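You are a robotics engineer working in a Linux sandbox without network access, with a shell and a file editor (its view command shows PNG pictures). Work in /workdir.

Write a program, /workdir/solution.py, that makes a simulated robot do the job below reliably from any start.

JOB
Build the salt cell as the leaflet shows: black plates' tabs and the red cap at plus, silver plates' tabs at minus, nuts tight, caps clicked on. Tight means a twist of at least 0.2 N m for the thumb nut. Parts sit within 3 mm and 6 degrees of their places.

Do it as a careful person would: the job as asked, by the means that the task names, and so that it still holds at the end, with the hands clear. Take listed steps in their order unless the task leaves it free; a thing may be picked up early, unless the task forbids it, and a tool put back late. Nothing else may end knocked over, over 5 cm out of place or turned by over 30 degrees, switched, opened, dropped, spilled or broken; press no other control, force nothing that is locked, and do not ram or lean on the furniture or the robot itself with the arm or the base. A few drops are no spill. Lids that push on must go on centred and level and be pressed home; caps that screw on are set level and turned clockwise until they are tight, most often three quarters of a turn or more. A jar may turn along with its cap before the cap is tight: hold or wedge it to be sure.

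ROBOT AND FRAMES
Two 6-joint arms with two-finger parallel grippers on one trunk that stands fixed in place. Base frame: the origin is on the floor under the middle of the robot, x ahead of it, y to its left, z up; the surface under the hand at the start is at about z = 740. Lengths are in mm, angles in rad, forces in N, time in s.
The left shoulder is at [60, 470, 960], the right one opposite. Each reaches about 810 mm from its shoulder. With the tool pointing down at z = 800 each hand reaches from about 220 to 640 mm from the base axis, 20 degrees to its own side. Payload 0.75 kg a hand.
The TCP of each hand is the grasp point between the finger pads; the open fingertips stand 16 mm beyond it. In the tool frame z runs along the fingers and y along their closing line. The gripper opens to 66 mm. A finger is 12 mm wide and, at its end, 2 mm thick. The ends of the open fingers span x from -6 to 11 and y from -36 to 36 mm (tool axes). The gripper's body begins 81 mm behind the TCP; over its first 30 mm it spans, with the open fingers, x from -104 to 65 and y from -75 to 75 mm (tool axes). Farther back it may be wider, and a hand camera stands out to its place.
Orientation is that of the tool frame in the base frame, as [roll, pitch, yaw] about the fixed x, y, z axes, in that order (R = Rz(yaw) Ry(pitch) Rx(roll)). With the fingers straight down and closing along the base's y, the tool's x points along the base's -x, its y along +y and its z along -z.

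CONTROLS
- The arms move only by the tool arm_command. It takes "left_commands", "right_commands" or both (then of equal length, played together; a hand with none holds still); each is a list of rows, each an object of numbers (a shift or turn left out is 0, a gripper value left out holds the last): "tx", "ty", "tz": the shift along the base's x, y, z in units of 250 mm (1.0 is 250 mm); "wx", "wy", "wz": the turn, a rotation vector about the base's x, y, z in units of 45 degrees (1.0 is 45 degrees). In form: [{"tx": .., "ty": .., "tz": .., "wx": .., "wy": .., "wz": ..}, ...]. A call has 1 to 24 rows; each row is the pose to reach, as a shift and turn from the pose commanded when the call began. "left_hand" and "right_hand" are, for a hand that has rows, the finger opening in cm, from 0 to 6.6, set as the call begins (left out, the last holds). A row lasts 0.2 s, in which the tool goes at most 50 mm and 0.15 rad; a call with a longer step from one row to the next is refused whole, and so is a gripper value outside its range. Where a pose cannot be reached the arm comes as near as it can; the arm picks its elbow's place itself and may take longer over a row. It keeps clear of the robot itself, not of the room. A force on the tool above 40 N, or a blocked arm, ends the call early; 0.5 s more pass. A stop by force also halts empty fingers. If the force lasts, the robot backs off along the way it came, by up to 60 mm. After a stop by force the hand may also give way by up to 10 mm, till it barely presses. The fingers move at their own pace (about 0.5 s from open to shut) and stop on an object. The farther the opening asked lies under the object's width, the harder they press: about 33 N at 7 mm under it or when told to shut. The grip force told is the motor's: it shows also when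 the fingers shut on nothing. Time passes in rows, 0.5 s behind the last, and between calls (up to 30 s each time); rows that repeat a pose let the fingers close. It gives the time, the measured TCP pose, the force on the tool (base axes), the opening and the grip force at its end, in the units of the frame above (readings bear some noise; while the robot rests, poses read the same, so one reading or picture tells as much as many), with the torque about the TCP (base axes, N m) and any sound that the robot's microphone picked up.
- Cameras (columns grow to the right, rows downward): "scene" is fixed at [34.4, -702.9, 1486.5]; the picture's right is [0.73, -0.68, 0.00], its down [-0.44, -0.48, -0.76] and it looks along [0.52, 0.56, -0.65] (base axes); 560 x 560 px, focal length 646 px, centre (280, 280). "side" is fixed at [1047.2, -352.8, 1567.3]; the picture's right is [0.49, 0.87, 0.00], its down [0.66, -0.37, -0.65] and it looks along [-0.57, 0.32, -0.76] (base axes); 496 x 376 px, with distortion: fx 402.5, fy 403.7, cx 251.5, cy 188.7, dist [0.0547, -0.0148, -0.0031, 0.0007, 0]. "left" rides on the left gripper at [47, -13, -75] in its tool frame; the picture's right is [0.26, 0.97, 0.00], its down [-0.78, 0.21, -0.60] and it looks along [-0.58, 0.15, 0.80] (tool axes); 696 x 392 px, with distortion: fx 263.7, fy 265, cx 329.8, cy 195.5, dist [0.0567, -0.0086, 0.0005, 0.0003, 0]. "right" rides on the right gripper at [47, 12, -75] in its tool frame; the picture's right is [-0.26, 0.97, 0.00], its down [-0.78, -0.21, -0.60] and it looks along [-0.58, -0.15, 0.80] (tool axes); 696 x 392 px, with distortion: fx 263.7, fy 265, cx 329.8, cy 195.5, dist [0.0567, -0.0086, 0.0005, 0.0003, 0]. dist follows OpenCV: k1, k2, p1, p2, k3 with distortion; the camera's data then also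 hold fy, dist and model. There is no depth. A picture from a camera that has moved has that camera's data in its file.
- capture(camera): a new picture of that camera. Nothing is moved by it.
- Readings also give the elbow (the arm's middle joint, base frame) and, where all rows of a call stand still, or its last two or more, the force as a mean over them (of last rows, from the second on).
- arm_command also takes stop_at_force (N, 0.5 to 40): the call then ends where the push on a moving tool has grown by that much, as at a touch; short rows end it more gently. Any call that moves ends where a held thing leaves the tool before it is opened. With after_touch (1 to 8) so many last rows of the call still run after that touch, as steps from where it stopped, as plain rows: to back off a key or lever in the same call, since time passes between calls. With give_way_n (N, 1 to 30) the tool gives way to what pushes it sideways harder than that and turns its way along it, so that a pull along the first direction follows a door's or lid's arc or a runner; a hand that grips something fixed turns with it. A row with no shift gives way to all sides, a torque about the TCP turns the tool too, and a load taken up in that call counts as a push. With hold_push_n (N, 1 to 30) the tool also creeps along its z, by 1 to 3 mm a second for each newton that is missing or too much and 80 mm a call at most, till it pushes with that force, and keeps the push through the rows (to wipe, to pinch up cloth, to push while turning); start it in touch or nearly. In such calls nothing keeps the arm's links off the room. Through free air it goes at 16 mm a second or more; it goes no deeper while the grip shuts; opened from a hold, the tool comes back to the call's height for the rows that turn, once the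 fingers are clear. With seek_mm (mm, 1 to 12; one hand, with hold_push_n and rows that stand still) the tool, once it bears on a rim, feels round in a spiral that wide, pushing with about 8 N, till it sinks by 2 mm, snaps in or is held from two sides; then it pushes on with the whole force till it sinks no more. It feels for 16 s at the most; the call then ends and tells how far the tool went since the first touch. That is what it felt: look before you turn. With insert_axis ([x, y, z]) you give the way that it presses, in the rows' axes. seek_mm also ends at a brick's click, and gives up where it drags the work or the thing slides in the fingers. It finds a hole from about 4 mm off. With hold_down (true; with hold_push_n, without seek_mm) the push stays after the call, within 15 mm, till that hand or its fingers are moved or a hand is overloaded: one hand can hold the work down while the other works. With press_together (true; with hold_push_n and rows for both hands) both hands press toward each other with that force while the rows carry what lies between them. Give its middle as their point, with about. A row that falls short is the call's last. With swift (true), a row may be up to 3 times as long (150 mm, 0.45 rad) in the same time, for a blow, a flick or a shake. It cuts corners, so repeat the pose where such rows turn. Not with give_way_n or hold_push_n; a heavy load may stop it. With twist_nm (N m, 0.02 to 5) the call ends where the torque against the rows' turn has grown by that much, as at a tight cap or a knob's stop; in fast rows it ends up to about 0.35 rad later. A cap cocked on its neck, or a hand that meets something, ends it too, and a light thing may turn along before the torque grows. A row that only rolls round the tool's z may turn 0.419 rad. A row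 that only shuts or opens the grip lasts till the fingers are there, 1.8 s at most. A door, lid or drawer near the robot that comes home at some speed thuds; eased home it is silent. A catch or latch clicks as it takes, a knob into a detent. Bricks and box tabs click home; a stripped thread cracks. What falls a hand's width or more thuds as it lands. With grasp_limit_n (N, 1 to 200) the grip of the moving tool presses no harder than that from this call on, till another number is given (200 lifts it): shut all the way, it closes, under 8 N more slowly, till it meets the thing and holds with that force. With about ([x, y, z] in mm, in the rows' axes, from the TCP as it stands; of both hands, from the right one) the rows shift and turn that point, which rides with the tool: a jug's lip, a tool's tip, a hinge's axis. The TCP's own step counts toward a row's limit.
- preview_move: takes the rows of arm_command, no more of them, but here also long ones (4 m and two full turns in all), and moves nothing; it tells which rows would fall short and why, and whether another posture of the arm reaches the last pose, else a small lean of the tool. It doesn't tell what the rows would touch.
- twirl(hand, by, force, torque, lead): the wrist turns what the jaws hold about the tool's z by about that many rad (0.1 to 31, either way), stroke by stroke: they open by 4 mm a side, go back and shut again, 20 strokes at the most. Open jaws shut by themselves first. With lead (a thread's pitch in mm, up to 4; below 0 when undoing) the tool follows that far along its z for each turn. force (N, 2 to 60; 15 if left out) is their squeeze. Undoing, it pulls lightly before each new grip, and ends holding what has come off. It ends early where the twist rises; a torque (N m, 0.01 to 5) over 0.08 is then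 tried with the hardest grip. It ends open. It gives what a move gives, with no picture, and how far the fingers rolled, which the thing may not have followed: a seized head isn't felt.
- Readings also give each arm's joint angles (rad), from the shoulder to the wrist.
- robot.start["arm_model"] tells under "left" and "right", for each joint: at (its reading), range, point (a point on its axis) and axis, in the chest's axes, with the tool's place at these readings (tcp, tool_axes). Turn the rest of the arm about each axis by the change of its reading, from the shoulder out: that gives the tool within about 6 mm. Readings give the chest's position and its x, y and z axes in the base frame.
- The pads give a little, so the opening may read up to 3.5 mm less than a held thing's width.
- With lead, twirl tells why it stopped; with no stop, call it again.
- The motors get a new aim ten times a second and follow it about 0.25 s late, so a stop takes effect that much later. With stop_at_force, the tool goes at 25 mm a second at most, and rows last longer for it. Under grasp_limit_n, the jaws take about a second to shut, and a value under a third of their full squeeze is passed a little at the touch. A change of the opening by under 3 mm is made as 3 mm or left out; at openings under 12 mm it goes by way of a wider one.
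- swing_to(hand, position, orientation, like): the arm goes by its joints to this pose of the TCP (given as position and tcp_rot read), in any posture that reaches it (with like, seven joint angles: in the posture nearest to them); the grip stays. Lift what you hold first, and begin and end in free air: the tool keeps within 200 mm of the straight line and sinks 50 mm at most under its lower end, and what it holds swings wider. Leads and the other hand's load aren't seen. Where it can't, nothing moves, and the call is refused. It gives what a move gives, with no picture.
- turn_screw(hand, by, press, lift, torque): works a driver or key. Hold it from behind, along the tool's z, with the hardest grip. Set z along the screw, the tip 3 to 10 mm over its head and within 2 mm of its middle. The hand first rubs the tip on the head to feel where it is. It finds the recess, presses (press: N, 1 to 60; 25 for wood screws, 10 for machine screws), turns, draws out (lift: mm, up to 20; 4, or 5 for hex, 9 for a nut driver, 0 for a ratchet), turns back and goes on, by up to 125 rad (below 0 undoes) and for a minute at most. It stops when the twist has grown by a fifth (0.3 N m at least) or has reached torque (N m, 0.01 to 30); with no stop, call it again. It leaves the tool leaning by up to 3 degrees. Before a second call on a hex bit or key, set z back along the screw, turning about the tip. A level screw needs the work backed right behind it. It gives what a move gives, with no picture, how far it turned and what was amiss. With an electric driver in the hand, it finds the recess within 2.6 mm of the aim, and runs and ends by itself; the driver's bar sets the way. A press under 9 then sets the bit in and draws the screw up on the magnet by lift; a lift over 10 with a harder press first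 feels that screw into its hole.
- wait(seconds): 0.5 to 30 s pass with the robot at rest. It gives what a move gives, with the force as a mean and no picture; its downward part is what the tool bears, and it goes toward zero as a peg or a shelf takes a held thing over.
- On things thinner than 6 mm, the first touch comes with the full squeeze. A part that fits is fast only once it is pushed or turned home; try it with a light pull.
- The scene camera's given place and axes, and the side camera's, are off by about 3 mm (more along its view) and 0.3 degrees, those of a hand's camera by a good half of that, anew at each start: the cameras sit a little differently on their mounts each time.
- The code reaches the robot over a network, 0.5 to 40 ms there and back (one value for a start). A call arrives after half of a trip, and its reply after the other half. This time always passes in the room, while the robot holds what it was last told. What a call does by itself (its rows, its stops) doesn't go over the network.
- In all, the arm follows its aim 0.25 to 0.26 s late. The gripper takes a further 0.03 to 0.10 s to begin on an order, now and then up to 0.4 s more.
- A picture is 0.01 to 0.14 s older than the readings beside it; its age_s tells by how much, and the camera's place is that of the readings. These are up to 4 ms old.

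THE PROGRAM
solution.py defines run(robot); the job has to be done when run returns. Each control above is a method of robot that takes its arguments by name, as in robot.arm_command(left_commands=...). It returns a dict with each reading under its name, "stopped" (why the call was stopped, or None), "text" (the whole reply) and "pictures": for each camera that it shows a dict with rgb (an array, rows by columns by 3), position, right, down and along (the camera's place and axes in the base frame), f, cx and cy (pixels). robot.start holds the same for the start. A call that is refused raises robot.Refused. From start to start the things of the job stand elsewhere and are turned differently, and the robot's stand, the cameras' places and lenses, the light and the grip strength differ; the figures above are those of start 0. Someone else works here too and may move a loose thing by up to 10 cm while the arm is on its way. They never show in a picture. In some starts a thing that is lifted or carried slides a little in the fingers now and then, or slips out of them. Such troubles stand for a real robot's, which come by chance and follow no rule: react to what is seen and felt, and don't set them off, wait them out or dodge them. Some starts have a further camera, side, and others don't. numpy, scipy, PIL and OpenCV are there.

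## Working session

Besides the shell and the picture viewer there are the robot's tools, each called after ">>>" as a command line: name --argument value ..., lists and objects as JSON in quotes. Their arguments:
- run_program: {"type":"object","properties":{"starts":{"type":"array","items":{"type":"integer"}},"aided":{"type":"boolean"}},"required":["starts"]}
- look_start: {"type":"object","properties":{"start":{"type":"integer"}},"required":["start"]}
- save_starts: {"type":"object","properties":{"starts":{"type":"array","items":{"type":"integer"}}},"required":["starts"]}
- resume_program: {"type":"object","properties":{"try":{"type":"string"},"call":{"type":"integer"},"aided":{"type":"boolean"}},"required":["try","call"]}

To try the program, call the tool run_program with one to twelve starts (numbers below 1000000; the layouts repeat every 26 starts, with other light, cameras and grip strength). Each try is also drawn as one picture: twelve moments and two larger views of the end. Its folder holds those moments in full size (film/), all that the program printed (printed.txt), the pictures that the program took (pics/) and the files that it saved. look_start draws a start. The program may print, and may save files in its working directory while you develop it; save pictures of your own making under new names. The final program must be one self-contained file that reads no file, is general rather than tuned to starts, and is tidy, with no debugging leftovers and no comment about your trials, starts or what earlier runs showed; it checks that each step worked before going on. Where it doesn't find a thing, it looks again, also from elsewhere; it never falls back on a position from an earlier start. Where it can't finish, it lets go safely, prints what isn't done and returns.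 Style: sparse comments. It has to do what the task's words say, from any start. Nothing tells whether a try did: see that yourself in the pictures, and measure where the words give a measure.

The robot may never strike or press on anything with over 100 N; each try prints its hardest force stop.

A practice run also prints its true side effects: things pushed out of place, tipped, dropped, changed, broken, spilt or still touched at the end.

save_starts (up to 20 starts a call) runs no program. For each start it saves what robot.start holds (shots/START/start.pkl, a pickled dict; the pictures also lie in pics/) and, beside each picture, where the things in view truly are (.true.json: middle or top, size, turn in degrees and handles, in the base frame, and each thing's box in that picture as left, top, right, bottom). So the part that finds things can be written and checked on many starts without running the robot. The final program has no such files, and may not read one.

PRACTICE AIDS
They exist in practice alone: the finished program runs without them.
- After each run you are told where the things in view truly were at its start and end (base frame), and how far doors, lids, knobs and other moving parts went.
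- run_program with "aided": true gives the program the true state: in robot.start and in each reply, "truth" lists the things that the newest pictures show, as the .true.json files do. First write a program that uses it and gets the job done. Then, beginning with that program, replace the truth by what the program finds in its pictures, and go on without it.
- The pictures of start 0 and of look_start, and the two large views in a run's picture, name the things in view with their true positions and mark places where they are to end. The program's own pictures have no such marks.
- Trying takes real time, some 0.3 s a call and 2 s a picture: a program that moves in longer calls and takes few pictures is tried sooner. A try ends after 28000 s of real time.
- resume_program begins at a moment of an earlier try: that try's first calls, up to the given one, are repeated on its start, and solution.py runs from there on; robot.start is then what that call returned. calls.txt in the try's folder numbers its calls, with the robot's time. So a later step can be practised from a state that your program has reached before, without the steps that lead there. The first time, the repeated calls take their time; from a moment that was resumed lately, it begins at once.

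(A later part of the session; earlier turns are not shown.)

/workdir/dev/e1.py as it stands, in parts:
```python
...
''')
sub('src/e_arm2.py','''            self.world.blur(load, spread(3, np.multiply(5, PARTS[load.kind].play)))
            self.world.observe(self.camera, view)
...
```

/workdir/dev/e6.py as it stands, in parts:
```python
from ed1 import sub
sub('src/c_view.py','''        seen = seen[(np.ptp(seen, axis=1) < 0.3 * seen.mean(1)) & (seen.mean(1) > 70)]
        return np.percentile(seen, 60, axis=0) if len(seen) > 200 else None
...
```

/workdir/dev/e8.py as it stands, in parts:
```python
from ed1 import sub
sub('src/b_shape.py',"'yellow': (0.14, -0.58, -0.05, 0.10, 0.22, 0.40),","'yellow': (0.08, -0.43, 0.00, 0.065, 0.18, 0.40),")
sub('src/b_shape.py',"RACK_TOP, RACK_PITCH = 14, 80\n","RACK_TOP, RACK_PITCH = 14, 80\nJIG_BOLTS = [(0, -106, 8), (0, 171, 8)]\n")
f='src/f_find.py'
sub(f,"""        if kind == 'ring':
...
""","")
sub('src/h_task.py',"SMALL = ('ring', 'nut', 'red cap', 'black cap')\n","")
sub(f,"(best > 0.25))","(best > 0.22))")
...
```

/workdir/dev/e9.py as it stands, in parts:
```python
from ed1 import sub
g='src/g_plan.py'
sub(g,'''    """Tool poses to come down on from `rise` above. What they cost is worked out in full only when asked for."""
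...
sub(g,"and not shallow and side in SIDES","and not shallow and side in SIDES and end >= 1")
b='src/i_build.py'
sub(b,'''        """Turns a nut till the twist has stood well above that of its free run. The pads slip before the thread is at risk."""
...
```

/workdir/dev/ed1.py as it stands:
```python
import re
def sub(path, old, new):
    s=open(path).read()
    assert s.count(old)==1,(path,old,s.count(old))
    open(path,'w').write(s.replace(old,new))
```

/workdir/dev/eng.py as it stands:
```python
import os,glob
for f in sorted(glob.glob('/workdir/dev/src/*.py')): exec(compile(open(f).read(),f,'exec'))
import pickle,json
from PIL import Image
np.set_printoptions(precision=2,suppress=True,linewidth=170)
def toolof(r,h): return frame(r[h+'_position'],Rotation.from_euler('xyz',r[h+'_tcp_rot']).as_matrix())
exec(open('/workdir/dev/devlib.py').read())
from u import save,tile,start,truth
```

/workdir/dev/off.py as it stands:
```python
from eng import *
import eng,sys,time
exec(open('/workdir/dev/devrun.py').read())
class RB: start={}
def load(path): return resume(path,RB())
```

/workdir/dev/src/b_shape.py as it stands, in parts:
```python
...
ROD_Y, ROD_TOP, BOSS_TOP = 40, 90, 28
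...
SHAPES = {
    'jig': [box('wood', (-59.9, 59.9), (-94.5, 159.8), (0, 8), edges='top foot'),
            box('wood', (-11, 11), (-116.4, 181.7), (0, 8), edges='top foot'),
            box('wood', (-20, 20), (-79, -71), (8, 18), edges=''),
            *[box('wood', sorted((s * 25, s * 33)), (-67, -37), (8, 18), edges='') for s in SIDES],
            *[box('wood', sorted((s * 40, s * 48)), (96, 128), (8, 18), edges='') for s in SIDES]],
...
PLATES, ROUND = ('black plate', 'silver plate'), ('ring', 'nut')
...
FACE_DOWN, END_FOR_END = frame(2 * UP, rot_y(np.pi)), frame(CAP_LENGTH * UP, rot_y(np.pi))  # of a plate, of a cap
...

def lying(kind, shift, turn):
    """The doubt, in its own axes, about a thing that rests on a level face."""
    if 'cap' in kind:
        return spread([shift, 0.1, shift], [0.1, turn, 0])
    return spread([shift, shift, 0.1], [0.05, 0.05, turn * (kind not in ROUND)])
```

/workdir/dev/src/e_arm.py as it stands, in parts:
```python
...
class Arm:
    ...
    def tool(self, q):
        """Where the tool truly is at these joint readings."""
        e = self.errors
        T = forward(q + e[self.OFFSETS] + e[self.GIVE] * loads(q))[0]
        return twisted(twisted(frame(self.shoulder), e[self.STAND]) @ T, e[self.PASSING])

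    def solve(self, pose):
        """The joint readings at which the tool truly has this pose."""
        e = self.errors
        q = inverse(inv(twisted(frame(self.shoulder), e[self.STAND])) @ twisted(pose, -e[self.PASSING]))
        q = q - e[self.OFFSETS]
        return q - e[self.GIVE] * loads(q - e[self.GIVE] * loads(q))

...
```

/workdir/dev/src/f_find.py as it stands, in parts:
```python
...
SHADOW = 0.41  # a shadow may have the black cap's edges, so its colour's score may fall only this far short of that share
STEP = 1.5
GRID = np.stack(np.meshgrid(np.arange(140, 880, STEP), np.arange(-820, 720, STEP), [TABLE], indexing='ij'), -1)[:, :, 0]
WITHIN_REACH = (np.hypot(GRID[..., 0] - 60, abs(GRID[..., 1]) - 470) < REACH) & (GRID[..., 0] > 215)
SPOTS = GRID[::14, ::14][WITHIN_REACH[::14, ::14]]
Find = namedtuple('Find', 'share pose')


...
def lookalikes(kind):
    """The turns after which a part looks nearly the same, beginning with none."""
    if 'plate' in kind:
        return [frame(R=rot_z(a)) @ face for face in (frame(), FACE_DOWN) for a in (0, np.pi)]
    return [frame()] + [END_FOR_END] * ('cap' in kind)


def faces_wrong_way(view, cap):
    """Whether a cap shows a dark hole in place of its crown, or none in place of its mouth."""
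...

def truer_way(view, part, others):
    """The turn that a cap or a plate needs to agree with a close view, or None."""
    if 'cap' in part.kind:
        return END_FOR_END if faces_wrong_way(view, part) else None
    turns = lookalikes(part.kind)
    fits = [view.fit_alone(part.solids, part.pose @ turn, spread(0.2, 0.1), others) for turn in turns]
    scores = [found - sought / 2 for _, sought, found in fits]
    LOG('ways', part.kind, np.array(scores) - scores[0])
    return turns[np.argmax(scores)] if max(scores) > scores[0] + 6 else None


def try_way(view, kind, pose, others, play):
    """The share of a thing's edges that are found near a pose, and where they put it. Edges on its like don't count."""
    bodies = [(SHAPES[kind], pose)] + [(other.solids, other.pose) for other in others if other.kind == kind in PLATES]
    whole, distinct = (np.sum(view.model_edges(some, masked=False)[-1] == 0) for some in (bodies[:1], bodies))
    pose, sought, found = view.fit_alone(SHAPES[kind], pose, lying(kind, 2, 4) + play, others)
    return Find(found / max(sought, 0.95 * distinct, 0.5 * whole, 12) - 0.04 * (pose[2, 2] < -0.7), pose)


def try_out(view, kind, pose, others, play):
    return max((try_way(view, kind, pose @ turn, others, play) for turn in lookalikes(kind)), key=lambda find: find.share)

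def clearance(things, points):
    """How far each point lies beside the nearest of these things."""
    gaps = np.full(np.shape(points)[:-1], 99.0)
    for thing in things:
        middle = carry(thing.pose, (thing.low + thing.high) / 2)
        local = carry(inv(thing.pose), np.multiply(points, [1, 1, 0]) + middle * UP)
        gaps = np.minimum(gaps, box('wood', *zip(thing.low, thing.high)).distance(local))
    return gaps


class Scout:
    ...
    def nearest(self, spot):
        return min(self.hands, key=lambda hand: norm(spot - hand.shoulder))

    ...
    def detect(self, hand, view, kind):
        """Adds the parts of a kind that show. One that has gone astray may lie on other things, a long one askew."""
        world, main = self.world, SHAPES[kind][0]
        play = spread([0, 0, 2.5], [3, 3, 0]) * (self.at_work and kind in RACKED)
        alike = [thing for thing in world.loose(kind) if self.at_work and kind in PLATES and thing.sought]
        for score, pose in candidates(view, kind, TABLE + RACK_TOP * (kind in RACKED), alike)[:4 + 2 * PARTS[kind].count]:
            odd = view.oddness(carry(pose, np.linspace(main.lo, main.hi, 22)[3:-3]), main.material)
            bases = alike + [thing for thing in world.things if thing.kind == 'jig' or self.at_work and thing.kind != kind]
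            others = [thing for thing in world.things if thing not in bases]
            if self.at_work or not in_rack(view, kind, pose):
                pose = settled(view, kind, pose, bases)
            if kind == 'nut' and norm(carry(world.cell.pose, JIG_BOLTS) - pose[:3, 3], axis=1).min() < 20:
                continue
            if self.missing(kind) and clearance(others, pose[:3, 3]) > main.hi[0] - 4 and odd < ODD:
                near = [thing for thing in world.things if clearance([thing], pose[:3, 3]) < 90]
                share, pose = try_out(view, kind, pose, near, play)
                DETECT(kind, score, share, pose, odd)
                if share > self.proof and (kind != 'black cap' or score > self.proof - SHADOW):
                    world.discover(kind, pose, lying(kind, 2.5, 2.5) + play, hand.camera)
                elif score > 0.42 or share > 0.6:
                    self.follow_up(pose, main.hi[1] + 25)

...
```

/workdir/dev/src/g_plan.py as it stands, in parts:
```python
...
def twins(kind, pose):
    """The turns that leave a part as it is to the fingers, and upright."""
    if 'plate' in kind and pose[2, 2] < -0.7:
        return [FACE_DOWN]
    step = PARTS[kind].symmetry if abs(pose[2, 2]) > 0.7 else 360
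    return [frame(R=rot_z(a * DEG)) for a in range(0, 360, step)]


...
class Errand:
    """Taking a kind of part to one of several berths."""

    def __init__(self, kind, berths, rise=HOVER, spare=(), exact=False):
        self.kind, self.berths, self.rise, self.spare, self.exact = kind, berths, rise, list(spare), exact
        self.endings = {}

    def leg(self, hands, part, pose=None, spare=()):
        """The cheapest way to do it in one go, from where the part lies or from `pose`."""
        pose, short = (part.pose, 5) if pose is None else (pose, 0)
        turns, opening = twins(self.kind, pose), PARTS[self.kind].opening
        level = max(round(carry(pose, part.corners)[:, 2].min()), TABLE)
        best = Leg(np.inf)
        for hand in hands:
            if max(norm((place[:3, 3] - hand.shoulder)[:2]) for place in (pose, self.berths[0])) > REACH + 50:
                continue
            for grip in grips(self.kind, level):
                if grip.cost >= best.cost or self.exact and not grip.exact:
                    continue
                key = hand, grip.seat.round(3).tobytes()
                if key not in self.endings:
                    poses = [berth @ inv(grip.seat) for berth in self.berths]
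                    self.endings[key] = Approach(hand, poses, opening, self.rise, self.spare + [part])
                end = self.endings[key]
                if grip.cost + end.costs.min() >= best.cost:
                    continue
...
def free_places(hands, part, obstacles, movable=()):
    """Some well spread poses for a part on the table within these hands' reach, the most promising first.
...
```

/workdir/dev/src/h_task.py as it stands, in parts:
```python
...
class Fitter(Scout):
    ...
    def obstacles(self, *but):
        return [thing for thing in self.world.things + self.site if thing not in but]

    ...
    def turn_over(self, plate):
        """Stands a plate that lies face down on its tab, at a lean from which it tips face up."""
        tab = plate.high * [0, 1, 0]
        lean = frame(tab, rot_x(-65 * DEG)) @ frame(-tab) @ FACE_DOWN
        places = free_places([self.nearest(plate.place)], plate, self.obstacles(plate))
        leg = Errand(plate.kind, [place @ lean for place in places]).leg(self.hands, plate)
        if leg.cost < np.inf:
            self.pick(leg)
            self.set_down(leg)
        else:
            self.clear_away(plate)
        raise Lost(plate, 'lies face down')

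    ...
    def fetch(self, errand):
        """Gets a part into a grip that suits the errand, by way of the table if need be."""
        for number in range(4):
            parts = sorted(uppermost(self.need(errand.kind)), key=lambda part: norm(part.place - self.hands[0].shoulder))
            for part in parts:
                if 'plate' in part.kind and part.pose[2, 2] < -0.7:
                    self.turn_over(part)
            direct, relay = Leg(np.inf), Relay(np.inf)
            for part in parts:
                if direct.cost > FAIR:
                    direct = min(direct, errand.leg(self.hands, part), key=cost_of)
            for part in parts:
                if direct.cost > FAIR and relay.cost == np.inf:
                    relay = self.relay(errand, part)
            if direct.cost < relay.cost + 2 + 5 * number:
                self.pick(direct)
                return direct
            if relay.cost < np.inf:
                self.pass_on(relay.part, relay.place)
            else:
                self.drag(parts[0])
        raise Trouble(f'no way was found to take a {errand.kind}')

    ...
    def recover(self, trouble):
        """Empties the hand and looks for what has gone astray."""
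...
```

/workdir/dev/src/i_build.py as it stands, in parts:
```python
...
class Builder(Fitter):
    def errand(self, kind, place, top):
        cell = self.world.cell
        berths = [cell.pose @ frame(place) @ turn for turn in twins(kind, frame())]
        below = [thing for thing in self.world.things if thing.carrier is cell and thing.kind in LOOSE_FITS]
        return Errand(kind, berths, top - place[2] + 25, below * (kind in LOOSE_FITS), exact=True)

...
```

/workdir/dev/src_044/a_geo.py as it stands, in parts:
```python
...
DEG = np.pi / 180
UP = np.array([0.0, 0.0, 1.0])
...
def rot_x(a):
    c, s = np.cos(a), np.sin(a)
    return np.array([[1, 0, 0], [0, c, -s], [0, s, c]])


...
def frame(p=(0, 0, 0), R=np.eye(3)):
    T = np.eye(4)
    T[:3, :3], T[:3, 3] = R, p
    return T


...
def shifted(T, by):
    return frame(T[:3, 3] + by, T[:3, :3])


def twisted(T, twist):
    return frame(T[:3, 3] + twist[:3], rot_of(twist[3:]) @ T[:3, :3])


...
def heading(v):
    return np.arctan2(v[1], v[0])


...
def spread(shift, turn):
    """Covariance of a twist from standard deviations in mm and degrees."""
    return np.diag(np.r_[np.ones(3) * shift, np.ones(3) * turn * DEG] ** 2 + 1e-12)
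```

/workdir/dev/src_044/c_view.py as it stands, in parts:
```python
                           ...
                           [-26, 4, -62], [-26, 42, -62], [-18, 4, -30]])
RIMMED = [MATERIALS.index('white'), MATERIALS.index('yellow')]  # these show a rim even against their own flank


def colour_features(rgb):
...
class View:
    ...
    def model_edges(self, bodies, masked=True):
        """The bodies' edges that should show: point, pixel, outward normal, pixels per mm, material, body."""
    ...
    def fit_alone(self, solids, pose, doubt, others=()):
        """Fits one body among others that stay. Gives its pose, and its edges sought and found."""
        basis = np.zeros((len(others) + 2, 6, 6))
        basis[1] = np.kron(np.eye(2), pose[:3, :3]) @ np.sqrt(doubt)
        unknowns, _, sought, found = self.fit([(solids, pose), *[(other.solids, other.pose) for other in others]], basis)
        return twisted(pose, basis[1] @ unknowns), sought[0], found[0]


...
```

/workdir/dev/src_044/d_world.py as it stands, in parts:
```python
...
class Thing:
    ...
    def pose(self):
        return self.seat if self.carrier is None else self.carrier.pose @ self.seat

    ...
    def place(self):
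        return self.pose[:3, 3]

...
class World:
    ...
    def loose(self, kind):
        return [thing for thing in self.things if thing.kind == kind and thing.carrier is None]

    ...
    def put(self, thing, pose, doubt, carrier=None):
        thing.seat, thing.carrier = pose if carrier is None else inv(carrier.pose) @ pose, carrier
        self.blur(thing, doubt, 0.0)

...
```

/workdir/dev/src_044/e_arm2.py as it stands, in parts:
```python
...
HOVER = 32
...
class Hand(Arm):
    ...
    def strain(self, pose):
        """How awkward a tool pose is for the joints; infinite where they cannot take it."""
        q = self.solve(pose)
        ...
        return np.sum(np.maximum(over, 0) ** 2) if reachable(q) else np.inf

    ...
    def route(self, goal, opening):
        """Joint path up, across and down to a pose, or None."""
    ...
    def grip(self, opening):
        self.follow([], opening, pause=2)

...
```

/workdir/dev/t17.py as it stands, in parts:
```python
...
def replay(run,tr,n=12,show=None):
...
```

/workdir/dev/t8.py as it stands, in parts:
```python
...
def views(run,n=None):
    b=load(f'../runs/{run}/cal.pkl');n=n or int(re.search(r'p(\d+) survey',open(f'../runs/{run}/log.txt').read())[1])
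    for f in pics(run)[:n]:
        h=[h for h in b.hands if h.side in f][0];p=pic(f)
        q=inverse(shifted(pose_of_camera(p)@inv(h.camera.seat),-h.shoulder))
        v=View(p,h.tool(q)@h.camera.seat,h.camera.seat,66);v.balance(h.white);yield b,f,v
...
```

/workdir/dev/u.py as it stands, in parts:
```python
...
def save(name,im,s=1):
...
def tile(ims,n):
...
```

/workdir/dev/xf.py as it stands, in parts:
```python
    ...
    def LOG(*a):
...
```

View /workdir/v/a.png

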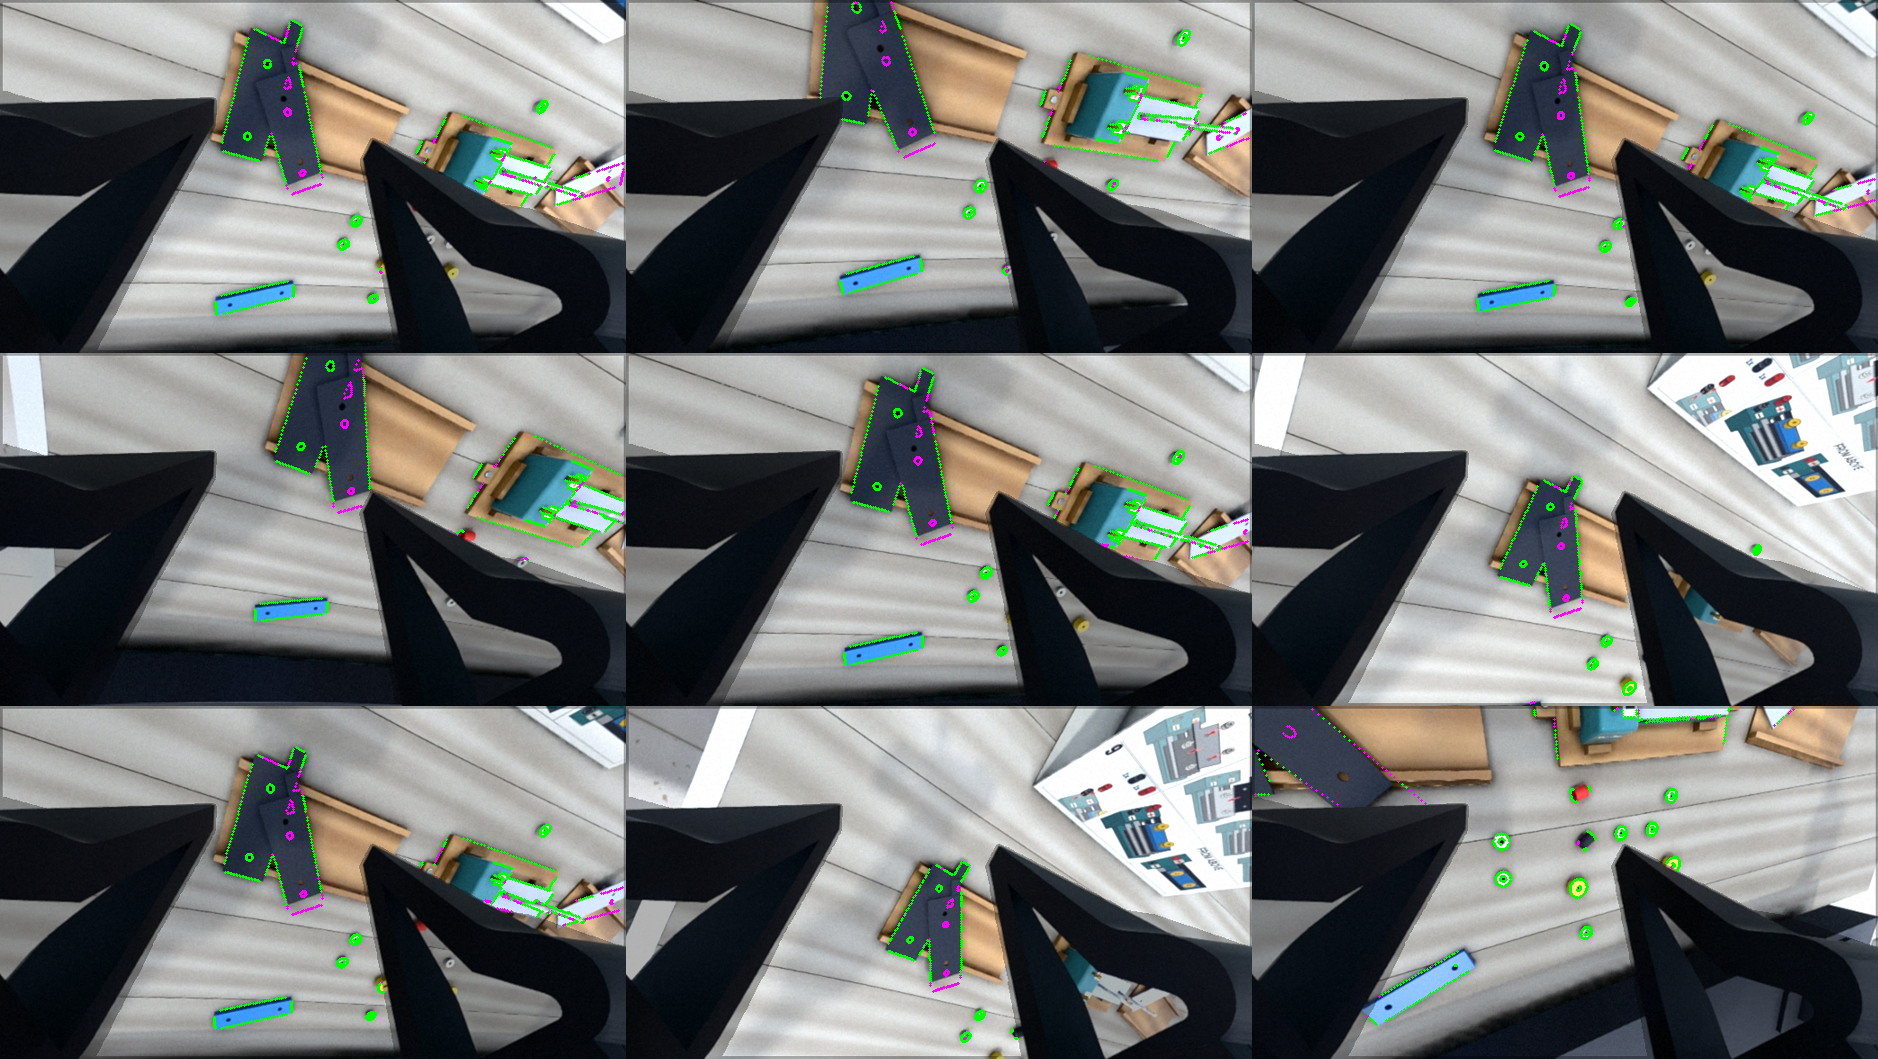

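```bash
cd /workdir/dev; python - <<'E'
from ed1 import sub
sub('src/f_find.py','play = spread([0, 0, 2.5], [3, 3, 0])','play = spread([0, 6, 2.5], [3, 3, 0])')
E
A=$(grep -H "slipped" ../runs/044_start*/log.txt | sed -E 's/.*start([0-9]+)\/log.txt: *([0-9]+).*/\1:\2/'); echo $A | wc -w; (python t17.py $(echo $A | tr ' ' '\n' | head -40) > /tmp/a1.txt 2>&1 &  python t17.py $(echo $A | tr ' ' '\n' | tail -n +41) > /tmp/a2.txt 2>&1; wait); cat /tmp/a1.txt /tmp/a2.txt | grep -c "^True"; cat /tmp/a1.txt /tmp/a2.txt | grep -B3 "^False" | cut -c1-180;  cat /tmp/a1.txt /tmp/a2.txt | grep  "63 214\|, -1)"| cut -c1-180
```

```text
91
90
044_start52 101 128_right.png True 1.1s [('0.31 1.00', [584.0, -364.0, 756.0], 1)]
True
044_start52 192 229_left.png True 0.4s [('0.70 0.84', [356.0, 68.0, 741.0], 1)]
False
044_start53 235 273_right.png True 1.4s [('0.66 0.87', [648.0, -194.0, 751.0], -1)]
044_start63 214 253_left.png True 1.2s [('0.48 0.92', [534.0, 177.0, 756.0], -1)]
044_start73 173 208_right.png True 3.0s [('0.49 0.74', [582.0, -270.0, 752.0], -1), ('0.49 0.74', [582.0, -270.0, 755.0], -1)]
044_start73 173 211_right.png True 2.1s [('0.67 0.95', [582.0, -269.0, 753.0], -1), ('0.66 0.75', [625.0, -337.0, 754.0], -1)]
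044_start73 189 225_right.png True 1.0s [('0.64 0.96', [605.0, -283.0, 748.0], -1)]
```

```bash
cd /workdir/dev; cat > t19.py <<'E'
import t17,sys
from t17 import *
import eng
_tw=eng.try_way
def tway(view,kind,pose,others,play):
    f=_tw(view,kind,pose,others,play);_,so,fo=view.fit_alone(SHAPES[kind],pose,lying(kind,2,4)+play,others)
    if f.share>.5: print('     ',f.pose[:3,3].round(),round(heading(pose[:3,1])/DEG),round(pose[2,2]),'%.2f'%f.share,so,round(fo))
    return f
eng.try_way=tway
ims=[]
for a in sys.argv[1:]:
    s,tr=a.split(':');print(replay('044_start'+s,int(tr),show=ims))
save('a',tile([cv2.resize(i,None,fx=1.4,fy=1.4,interpolation=cv2.INTER_CUBIC) for i in ims],2))
E
python t19.py 53:235 63:214 73:189 73:96| cut -c1-170; sed -n '/^ 235 /,/^ 290 /p' ../runs/044_start53/log.txt | cut -c1-130 | head -20
```

```text
      [ 649. -194.  749.] -128 1 0.72 150 118
      [ 649. -194.  749.] 52 1 0.73 149 120
      [ 648. -194.  751.] -128 -1 0.71 126 121
      [ 648. -194.  751.] 52 -1 0.87 147 147
044_start53 235 273_right.png True 1.8s [('0.66 0.87', [648.0, -194.0, 751.0], -1)]
True
      [534. 178. 754.] 30 1 0.90 122 121
      [534. 177. 754.] -150 1 0.79 139 112
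      [534. 177. 756.] 30 -1 0.92 118 114
      [534. 177. 756.] -150 -1 0.74 139 109
044_start63 214 253_left.png True 1.4s [('0.48 0.92', [534.0, 177.0, 756.0], -1)]
True
      [ 605. -283.  746.] -165 1 0.77 143 116
      [ 606. -283.  746.] 15 1 0.77 147 116
      [ 606. -283.  747.] -165 -1 0.75 149 119
      [ 605. -283.  748.] 15 -1 0.96 150 150
044_start73 189 225_right.png True 1.4s [('0.64 0.96', [605.0, -283.0, 748.0], -1)]
True
      [ 582. -383.  756.] -45 1 1.00 96 96
      [ 582. -383.  756.] 135 1 0.75 108 81
      [ 582. -383.  757.] -45 -1 0.71 107 80
      [ 582. -383.  758.] 135 -1 0.71 107 81
044_start73 96 122_right.png True 1.6s [('0.40 1.00', [582.0, -383.0, 756.0], 1)]
True
 235  459 p64 TROUBLE the silver plate slipped out of the fingers
 237  461 p65 det silver plate 0.65 0.71 [ 649. -194.  748.]
 239  464 p66 det silver plate 0.74 0.82 [ 647. -193.  750.]
 241  467 p67 det silver plate 0.70 0.83 [ 647. -193.  751.]
 243  470 p68 det silver plate 0.74 0.82 [ 646. -194.  751.]
 243  470 p68 PICK right silver plate [ 646. -194.  751.] -> [270. 100. 748.] cost 19.1 tilt 26 under
 247  480 p69 down 4.1 [2.14 3.35 3.73]
 249  483 p69 held 49.1 [ 4.86  0.    1.07  0.    0.91 -0.  ]
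 255  492 p71 PICK right silver plate [268. 100. 748.] -> [600. -58. 775.] cost 10.2 tilt 42 top
 259  504 p72 down 0.9 [-0.77 -0.8   0.92]
 261  507 p72 held 49.1 [-0.49  0.08  0.72  0.01 -0.2  -0.01]
 267  514 p75 poke 0 [-0.82  0.08 -7.51 -0.58  0.02 -4.47] [-0.94  0.36 -7.43 -0.73  0.29 -4.09] [0. 0.] 1.0
 268  516 p75 on [ -0.71   0.96 -18.61  -0.76   0.92 -15.97]
 269  517 p75 low [-0.71  1.26 51.5 ]
 270  519 p75 low [ 0.97  1.59 38.38]
 273  522 p76 confirm silver plate 135 0.93 [ 0.64  0.97 34.03]
 273  522 p76 PICK left black plate [603. 355. 754.] -> [270. 100. 748.] cost 1.5 tilt 20 top
 278  535 p77 down 1.2 [-0.45 -0.37  1.2 ]
 280  538 p77 held 49.4 [ 0.4  -0.    0.52 -0.   -0.16 -0.  ]
 281  540 p77 DROP black plate [619. 334. 785.] 12
```

View /workdir/v/a.png

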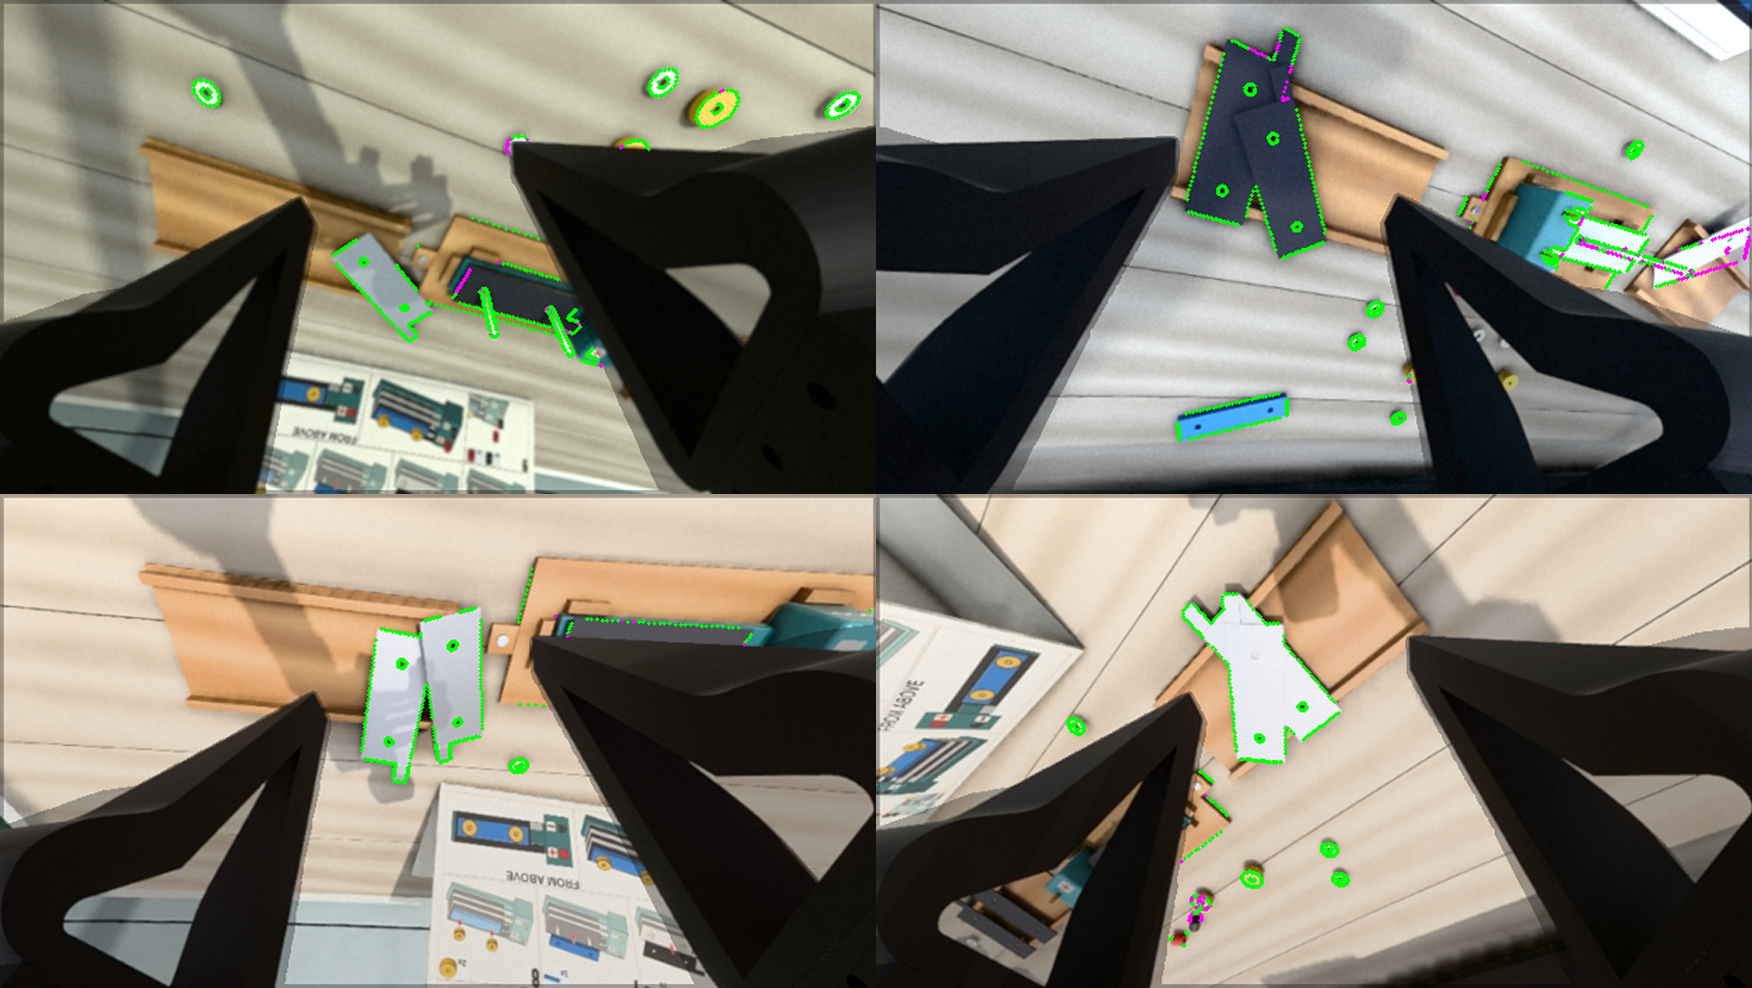

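```bash
cd /workdir/dev; python - <<'E'
from ed1 import sub
s=open('src/f_find.py').read()
a=s.index('def truer_way');b=s.index('def clearance')
s=s[:a]+'''def truer_way(view, part, others):
    """The turn that a cap or a plate needs to agree with a close view, or None."""
    if 'plate' not in part.kind:
        return END_FOR_END if 'cap' in part.kind and faces_wrong_way(view, part) else None
    turns = lookalikes(part.kind)
    scores = [view.fit_alone(part.solids, part.pose @ turn, spread(0.2, 0.1), others).score for turn in turns]
    LOG('ways', part.kind, np.array(scores) - scores[0])
    return turns[np.argmax(scores)] if max(scores) > scores[0] + CLEAR_LEAD else None


def try_out(view, kind, pose, others, play):
    """The share of a part's edges that are found near a pose, and where they put it. Edges on its like don't count."""
    fits = [view.fit_alone(SHAPES[kind], pose @ turn, lying(kind, 2, 4) + play, others) for turn in lookalikes(kind)]
    fit = max(fits, key=lambda fit: fit.score - CLEAR_LEAD * face_down(kind, fit.pose))
    bodies = [(SHAPES[kind], fit.pose)] + [(other.solids, other.pose) for other in others if other.kind == kind in PLATES]
    whole, distinct = (np.sum(view.model_edges(some, masked=False)[-1] == 0) for some in (bodies[:1], bodies))
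    return fit.found / max(fit.sought, 0.95 * distinct, 0.5 * whole, 12), fit.pose


'''+s[b:]
s=s.replace("Find = namedtuple('Find', 'share pose')\n","")
s=s.replace("STEP = 1.5\n","CLEAR_LEAD = 8  # in edges, of one way round over another\nSTEP = 1.5\n")
open('src/f_find.py','w').write(s)
sub('src/c_view.py','''        """Fits one body among others that stay. Gives its pose, and its edges sought and found."""''','''        """Fits one body among others that stay."""''')
sub('src/c_view.py','''        return twisted(pose, basis[1] @ unknowns), sought[0], found[0]''','''        return Fit(twisted(pose, basis[1] @ unknowns), sought[0], found[0], found[0] - sought[0] / 2)''')
sub('src/c_view.py','''even against their own flank
''','''even against their own flank
Fit = namedtuple('Fit', 'pose sought found score')
''')
sub('src/e_arm2.py','pose, sought, found = view.fit_alone(','pose, sought, found, _ = view.fit_alone(')
sub('src/b_shape.py','''def lying(kind, shift, turn):''','''def face_down(kind, pose):
    return kind in PLATES and pose[2, 2] < -0.7


def lying(kind, shift, turn):''')
sub('src/g_plan.py',"    if 'plate' in kind and pose[2, 2] < -0.7:","    if face_down(kind, pose):")
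sub('src/h_task.py',"if 'plate' in part.kind and part.pose[2, 2] < -0.7:","if face_down(part.kind, part.pose):")
E
A=$(grep -H "slipped" ../runs/044_start*/log.txt | sed -E 's/.*start([0-9]+)\/log.txt: *([0-9]+).*/\1:\2/'); (python t17.py $(echo $A | tr ' ' '\n' | head -45) > /tmp/a1.txt 2>&1 &  python t17.py $(echo $A | tr ' ' '\n' | tail -n +46) > /tmp/a2.txt 2>&1; wait); cat /tmp/a1.txt /tmp/a2.txt | grep -c "^True"; cat /tmp/a1.txt /tmp/a2.txt | grep -B1 "^False" | cut -c1-180;  cat /tmp/a1.txt /tmp/a2.txt | grep  "63 214\|, -1)"| cut -c1-180; cat /tmp/a1.txt /tmp/a2.txt | grep -c png
```

```text
91
044_start53 235 273_right.png True 1.4s [('0.66 0.91', [648.0, -194.0, 751.0], -1)]
044_start63 214 253_left.png True 1.1s [('0.48 0.99', [534.0, 178.0, 754.0], 1)]
044_start73 173 208_right.png True 3.0s [('0.49 0.78', [582.0, -270.0, 752.0], -1), ('0.49 0.78', [582.0, -270.0, 755.0], -1)]
044_start73 173 211_right.png True 1.9s [('0.67 0.99', [582.0, -269.0, 753.0], -1), ('0.66 0.76', [625.0, -337.0, 752.0], 1)]
044_start73 189 225_right.png True 1.5s [('0.64 0.99', [605.0, -283.0, 748.0], -1)]
103
```

```bash
cd /workdir/dev; cat > xq.py <<'E'
def steps():
    return [(k,(0,0,BOSS_TOP+2*i)) for i,k in enumerate(['black plate','silver plate'])]
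_fit=Builder.fit
def fit(b,kind,place):
    try: b.turn_over(min(b.world.loose(kind),key=lambda p:abs(p.place[1])))
    except Trouble as t:
        LOG('TROUBLE','inj',t);b.recover(t)
    _fit(b,kind,place)
Builder.fit=fit
Builder.clear_behind=lambda b:None
E
cat > p14.py <<'E'
exec(open('off.py').read())
for run in ('044_start52','044_start53','044_start63'):
    b=load(f'../runs/{run}/cal.pkl');w=b.world
    for kind in PLATES:
        plate=min(w.loose(kind),key=lambda p:abs(p.place[1]));t0=time.time()
        tab = plate.high * [0, 1, 0]
        lean = frame(tab, rot_x(-65 * DEG)) @ frame(-tab) @ FACE_DOWN
        places = free_places([b.nearest(plate.place)], plate, b.obstacles(plate))
        leg = Errand(plate.kind, [place @ lean for place in places]).leg(b.hands, plate)
        print(run,kind,leg.cost,time.time()-t0)
        if leg.hand:
            P=plate.pose@inv(leg.seat);Q=leg.berth@inv(leg.seat);h=leg.hand
            print(h.side,P[:3,3],P[:3,2],Q[:3,3],Q[:3,2],Q[2,0],h.solve(Q),h.strain(Q))
            w.put(plate,plate.pose,spread(1,1));h.q=h.solve(shifted(P,32*UP));h.pose=h.tool(h.q);w.put(plate,shifted(plate.pose,32*UP),spread(1,1),h)
            r=h.route(shifted(Q,32*UP),49);print(r and len(r));w.put(plate,P@leg.seat,spread(1,1))
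E
python p14.py
```

```text
044_start52 black plate 1.4103751597576204 2.152184009552002
left [563.63 142.49 766.47] [ 0.45 -0.14 -0.88] [287.11 173.87 850.59] [-0.96 -0.26 -0.05] -0.9986295347545738 [-0.54  0.97  1.43 -0.9   2.02  2.6 ] 0.0
25
044_start52 silver plate 3.7118215500424196 3.2401256561279297
right [ 540.43 -284.49  767.09] [ 0.34  0.05 -0.94] [ 470.   -496.84  850.23] [-0.    1.    0.09] -0.9961946980917454 [-0.5   1.    1.48  1.19  1.96 -2.61] 0.005609881449026627
29
044_start53 black plate 6.465255764838767 2.7999675273895264
left [650.41 199.74 768.57] [ 0.65  0.37 -0.66] [464.07 357.89 847.51] [-0.24 -0.88 -0.41] 0.9135454576426009 [ 0.13  0.72  1.67 -0.94  1.49 -0.7 ] 0.0
26
044_start53 silver plate 0.9942506185389259 2.5093185901641846
right [ 577.33 -225.9   766.43] [ 0.47 -0.   -0.88] [ 373.24 -163.24  850.59] [-0.71  0.71 -0.05] -0.9986295347545738 [ 0.34  0.99  1.38  1.24  1.85 -2.41] 0.0
25
044_start63 black plate 0.4844724253698305 2.969313383102417
left [512.62  69.46 769.47] [ 0.59 -0.04 -0.81] [330.33 108.64 845.54] [-0.85 -0.49 -0.19] 0.9816271834476639 [-0.54  0.98  1.3  -1.05  1.87 -0.81] 0.0
25
044_start63 silver plate 1.7353637697783244 2.5591368675231934
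right [ 511.54 -396.17  768.66] [ 0.73 -0.2  -0.66] [ 378.55 -340.17  847.51] [-0.46  0.79 -0.41] 0.9135454576426009 [-0.07  0.64  1.84  0.92  1.57  0.48] 0.0
26
```

```bash
cd /workdir/dev; python - <<'E'
from ed1 import sub
sub('src/g_plan.py','''    """Taking a kind of part to one of several berths."""

    def __init__(self, kind, berths, rise=HOVER, spare=(), exact=False):
        self.kind, self.berths, self.rise, self.spare, self.exact = kind, berths, rise, list(spare), exact
''','''    """Taking a kind of part to one of several berths, in a grip that suits."""

    def __init__(self, kind, berths, rise=HOVER, spare=(), suits=lambda grip: True):
        self.kind, self.berths, self.rise, self.spare, self.suits = kind, berths, rise, list(spare), suits
''')
sub('src/g_plan.py','self.exact and not grip.exact','not self.suits(grip)')
sub('src/i_build.py','exact=True)','lambda grip: grip.exact)')
sub('src/h_task.py','''        leg = Errand(plate.kind, [place @ lean for place in places]).leg(self.hands, plate)
''','''        errand = Errand(plate.kind, [place @ lean for place in places], suits=lambda grip: grip.tilt > 40)
        leg = errand.leg(self.hands, plate)
''')
sub('src/h_task.py','at a lean from which it tips face up."""','at a lean from which it tips face up, clear of the hand."""')
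sub('p14.py','for place in places])','for place in places],suits=lambda g:g.tilt>40)')
E
python p14.py; sh mk.sh xh2.py xq.py xf.py
```

```text
044_start52 black plate 9.74976325912699 2.2558791637420654
left [565.98 141.77 768.5 ] [ 0.72 -0.22 -0.66] [504.07 257.89 847.51] [-0.24 -0.88 -0.41] 0.9135454576426009 [-0.08  0.82  1.45 -1.12  1.43 -0.84] 0.0
None
044_start52 silver plate 5.523813844853728 2.6057932376861572
right [ 542.76 -284.16  768.48] [ 0.75  0.11 -0.66] [ 470.   -497.11  847.51] [-0.    0.91 -0.41] 0.9135454576426009 [-0.46  0.75  1.6   0.93  1.6   0.61] 0.0
32
044_start53 black plate 6.465255764838767 2.1242051124572754
left [650.41 199.74 768.57] [ 0.65  0.37 -0.66] [464.07 357.89 847.51] [-0.24 -0.88 -0.41] 0.9135454576426009 [ 0.13  0.72  1.67 -0.94  1.49 -0.7 ] 0.0
26
044_start53 silver plate 2.757406282780074 2.3737049102783203
right [ 579.78 -225.92  768.47] [ 0.75 -0.01 -0.66] [ 413.81 -203.81  847.51] [-0.65  0.65 -0.41] 0.9135454576426009 [0.27 0.88 1.32 0.96 1.71 0.81] 0.0
None
044_start63 black plate 0.646754326551105 2.1110897064208984
left [511.89  69.51 769.19] [ 0.65 -0.04 -0.75] [330.39 108.68 846.32] [-0.83 -0.48 -0.28] 0.9612616959383189 [-0.54  0.93  1.32 -1.    1.81 -0.82] 0.0
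25
044_start63 silver plate 1.7353637697783244 2.2162704467773438
right [ 511.54 -396.17  768.66] [ 0.73 -0.2  -0.66] [ 378.55 -340.17  847.51] [-0.46  0.79 -0.41] 0.9135454576426009 [-0.07  0.64  1.84  0.92  1.57  0.48] 0.0
26
```

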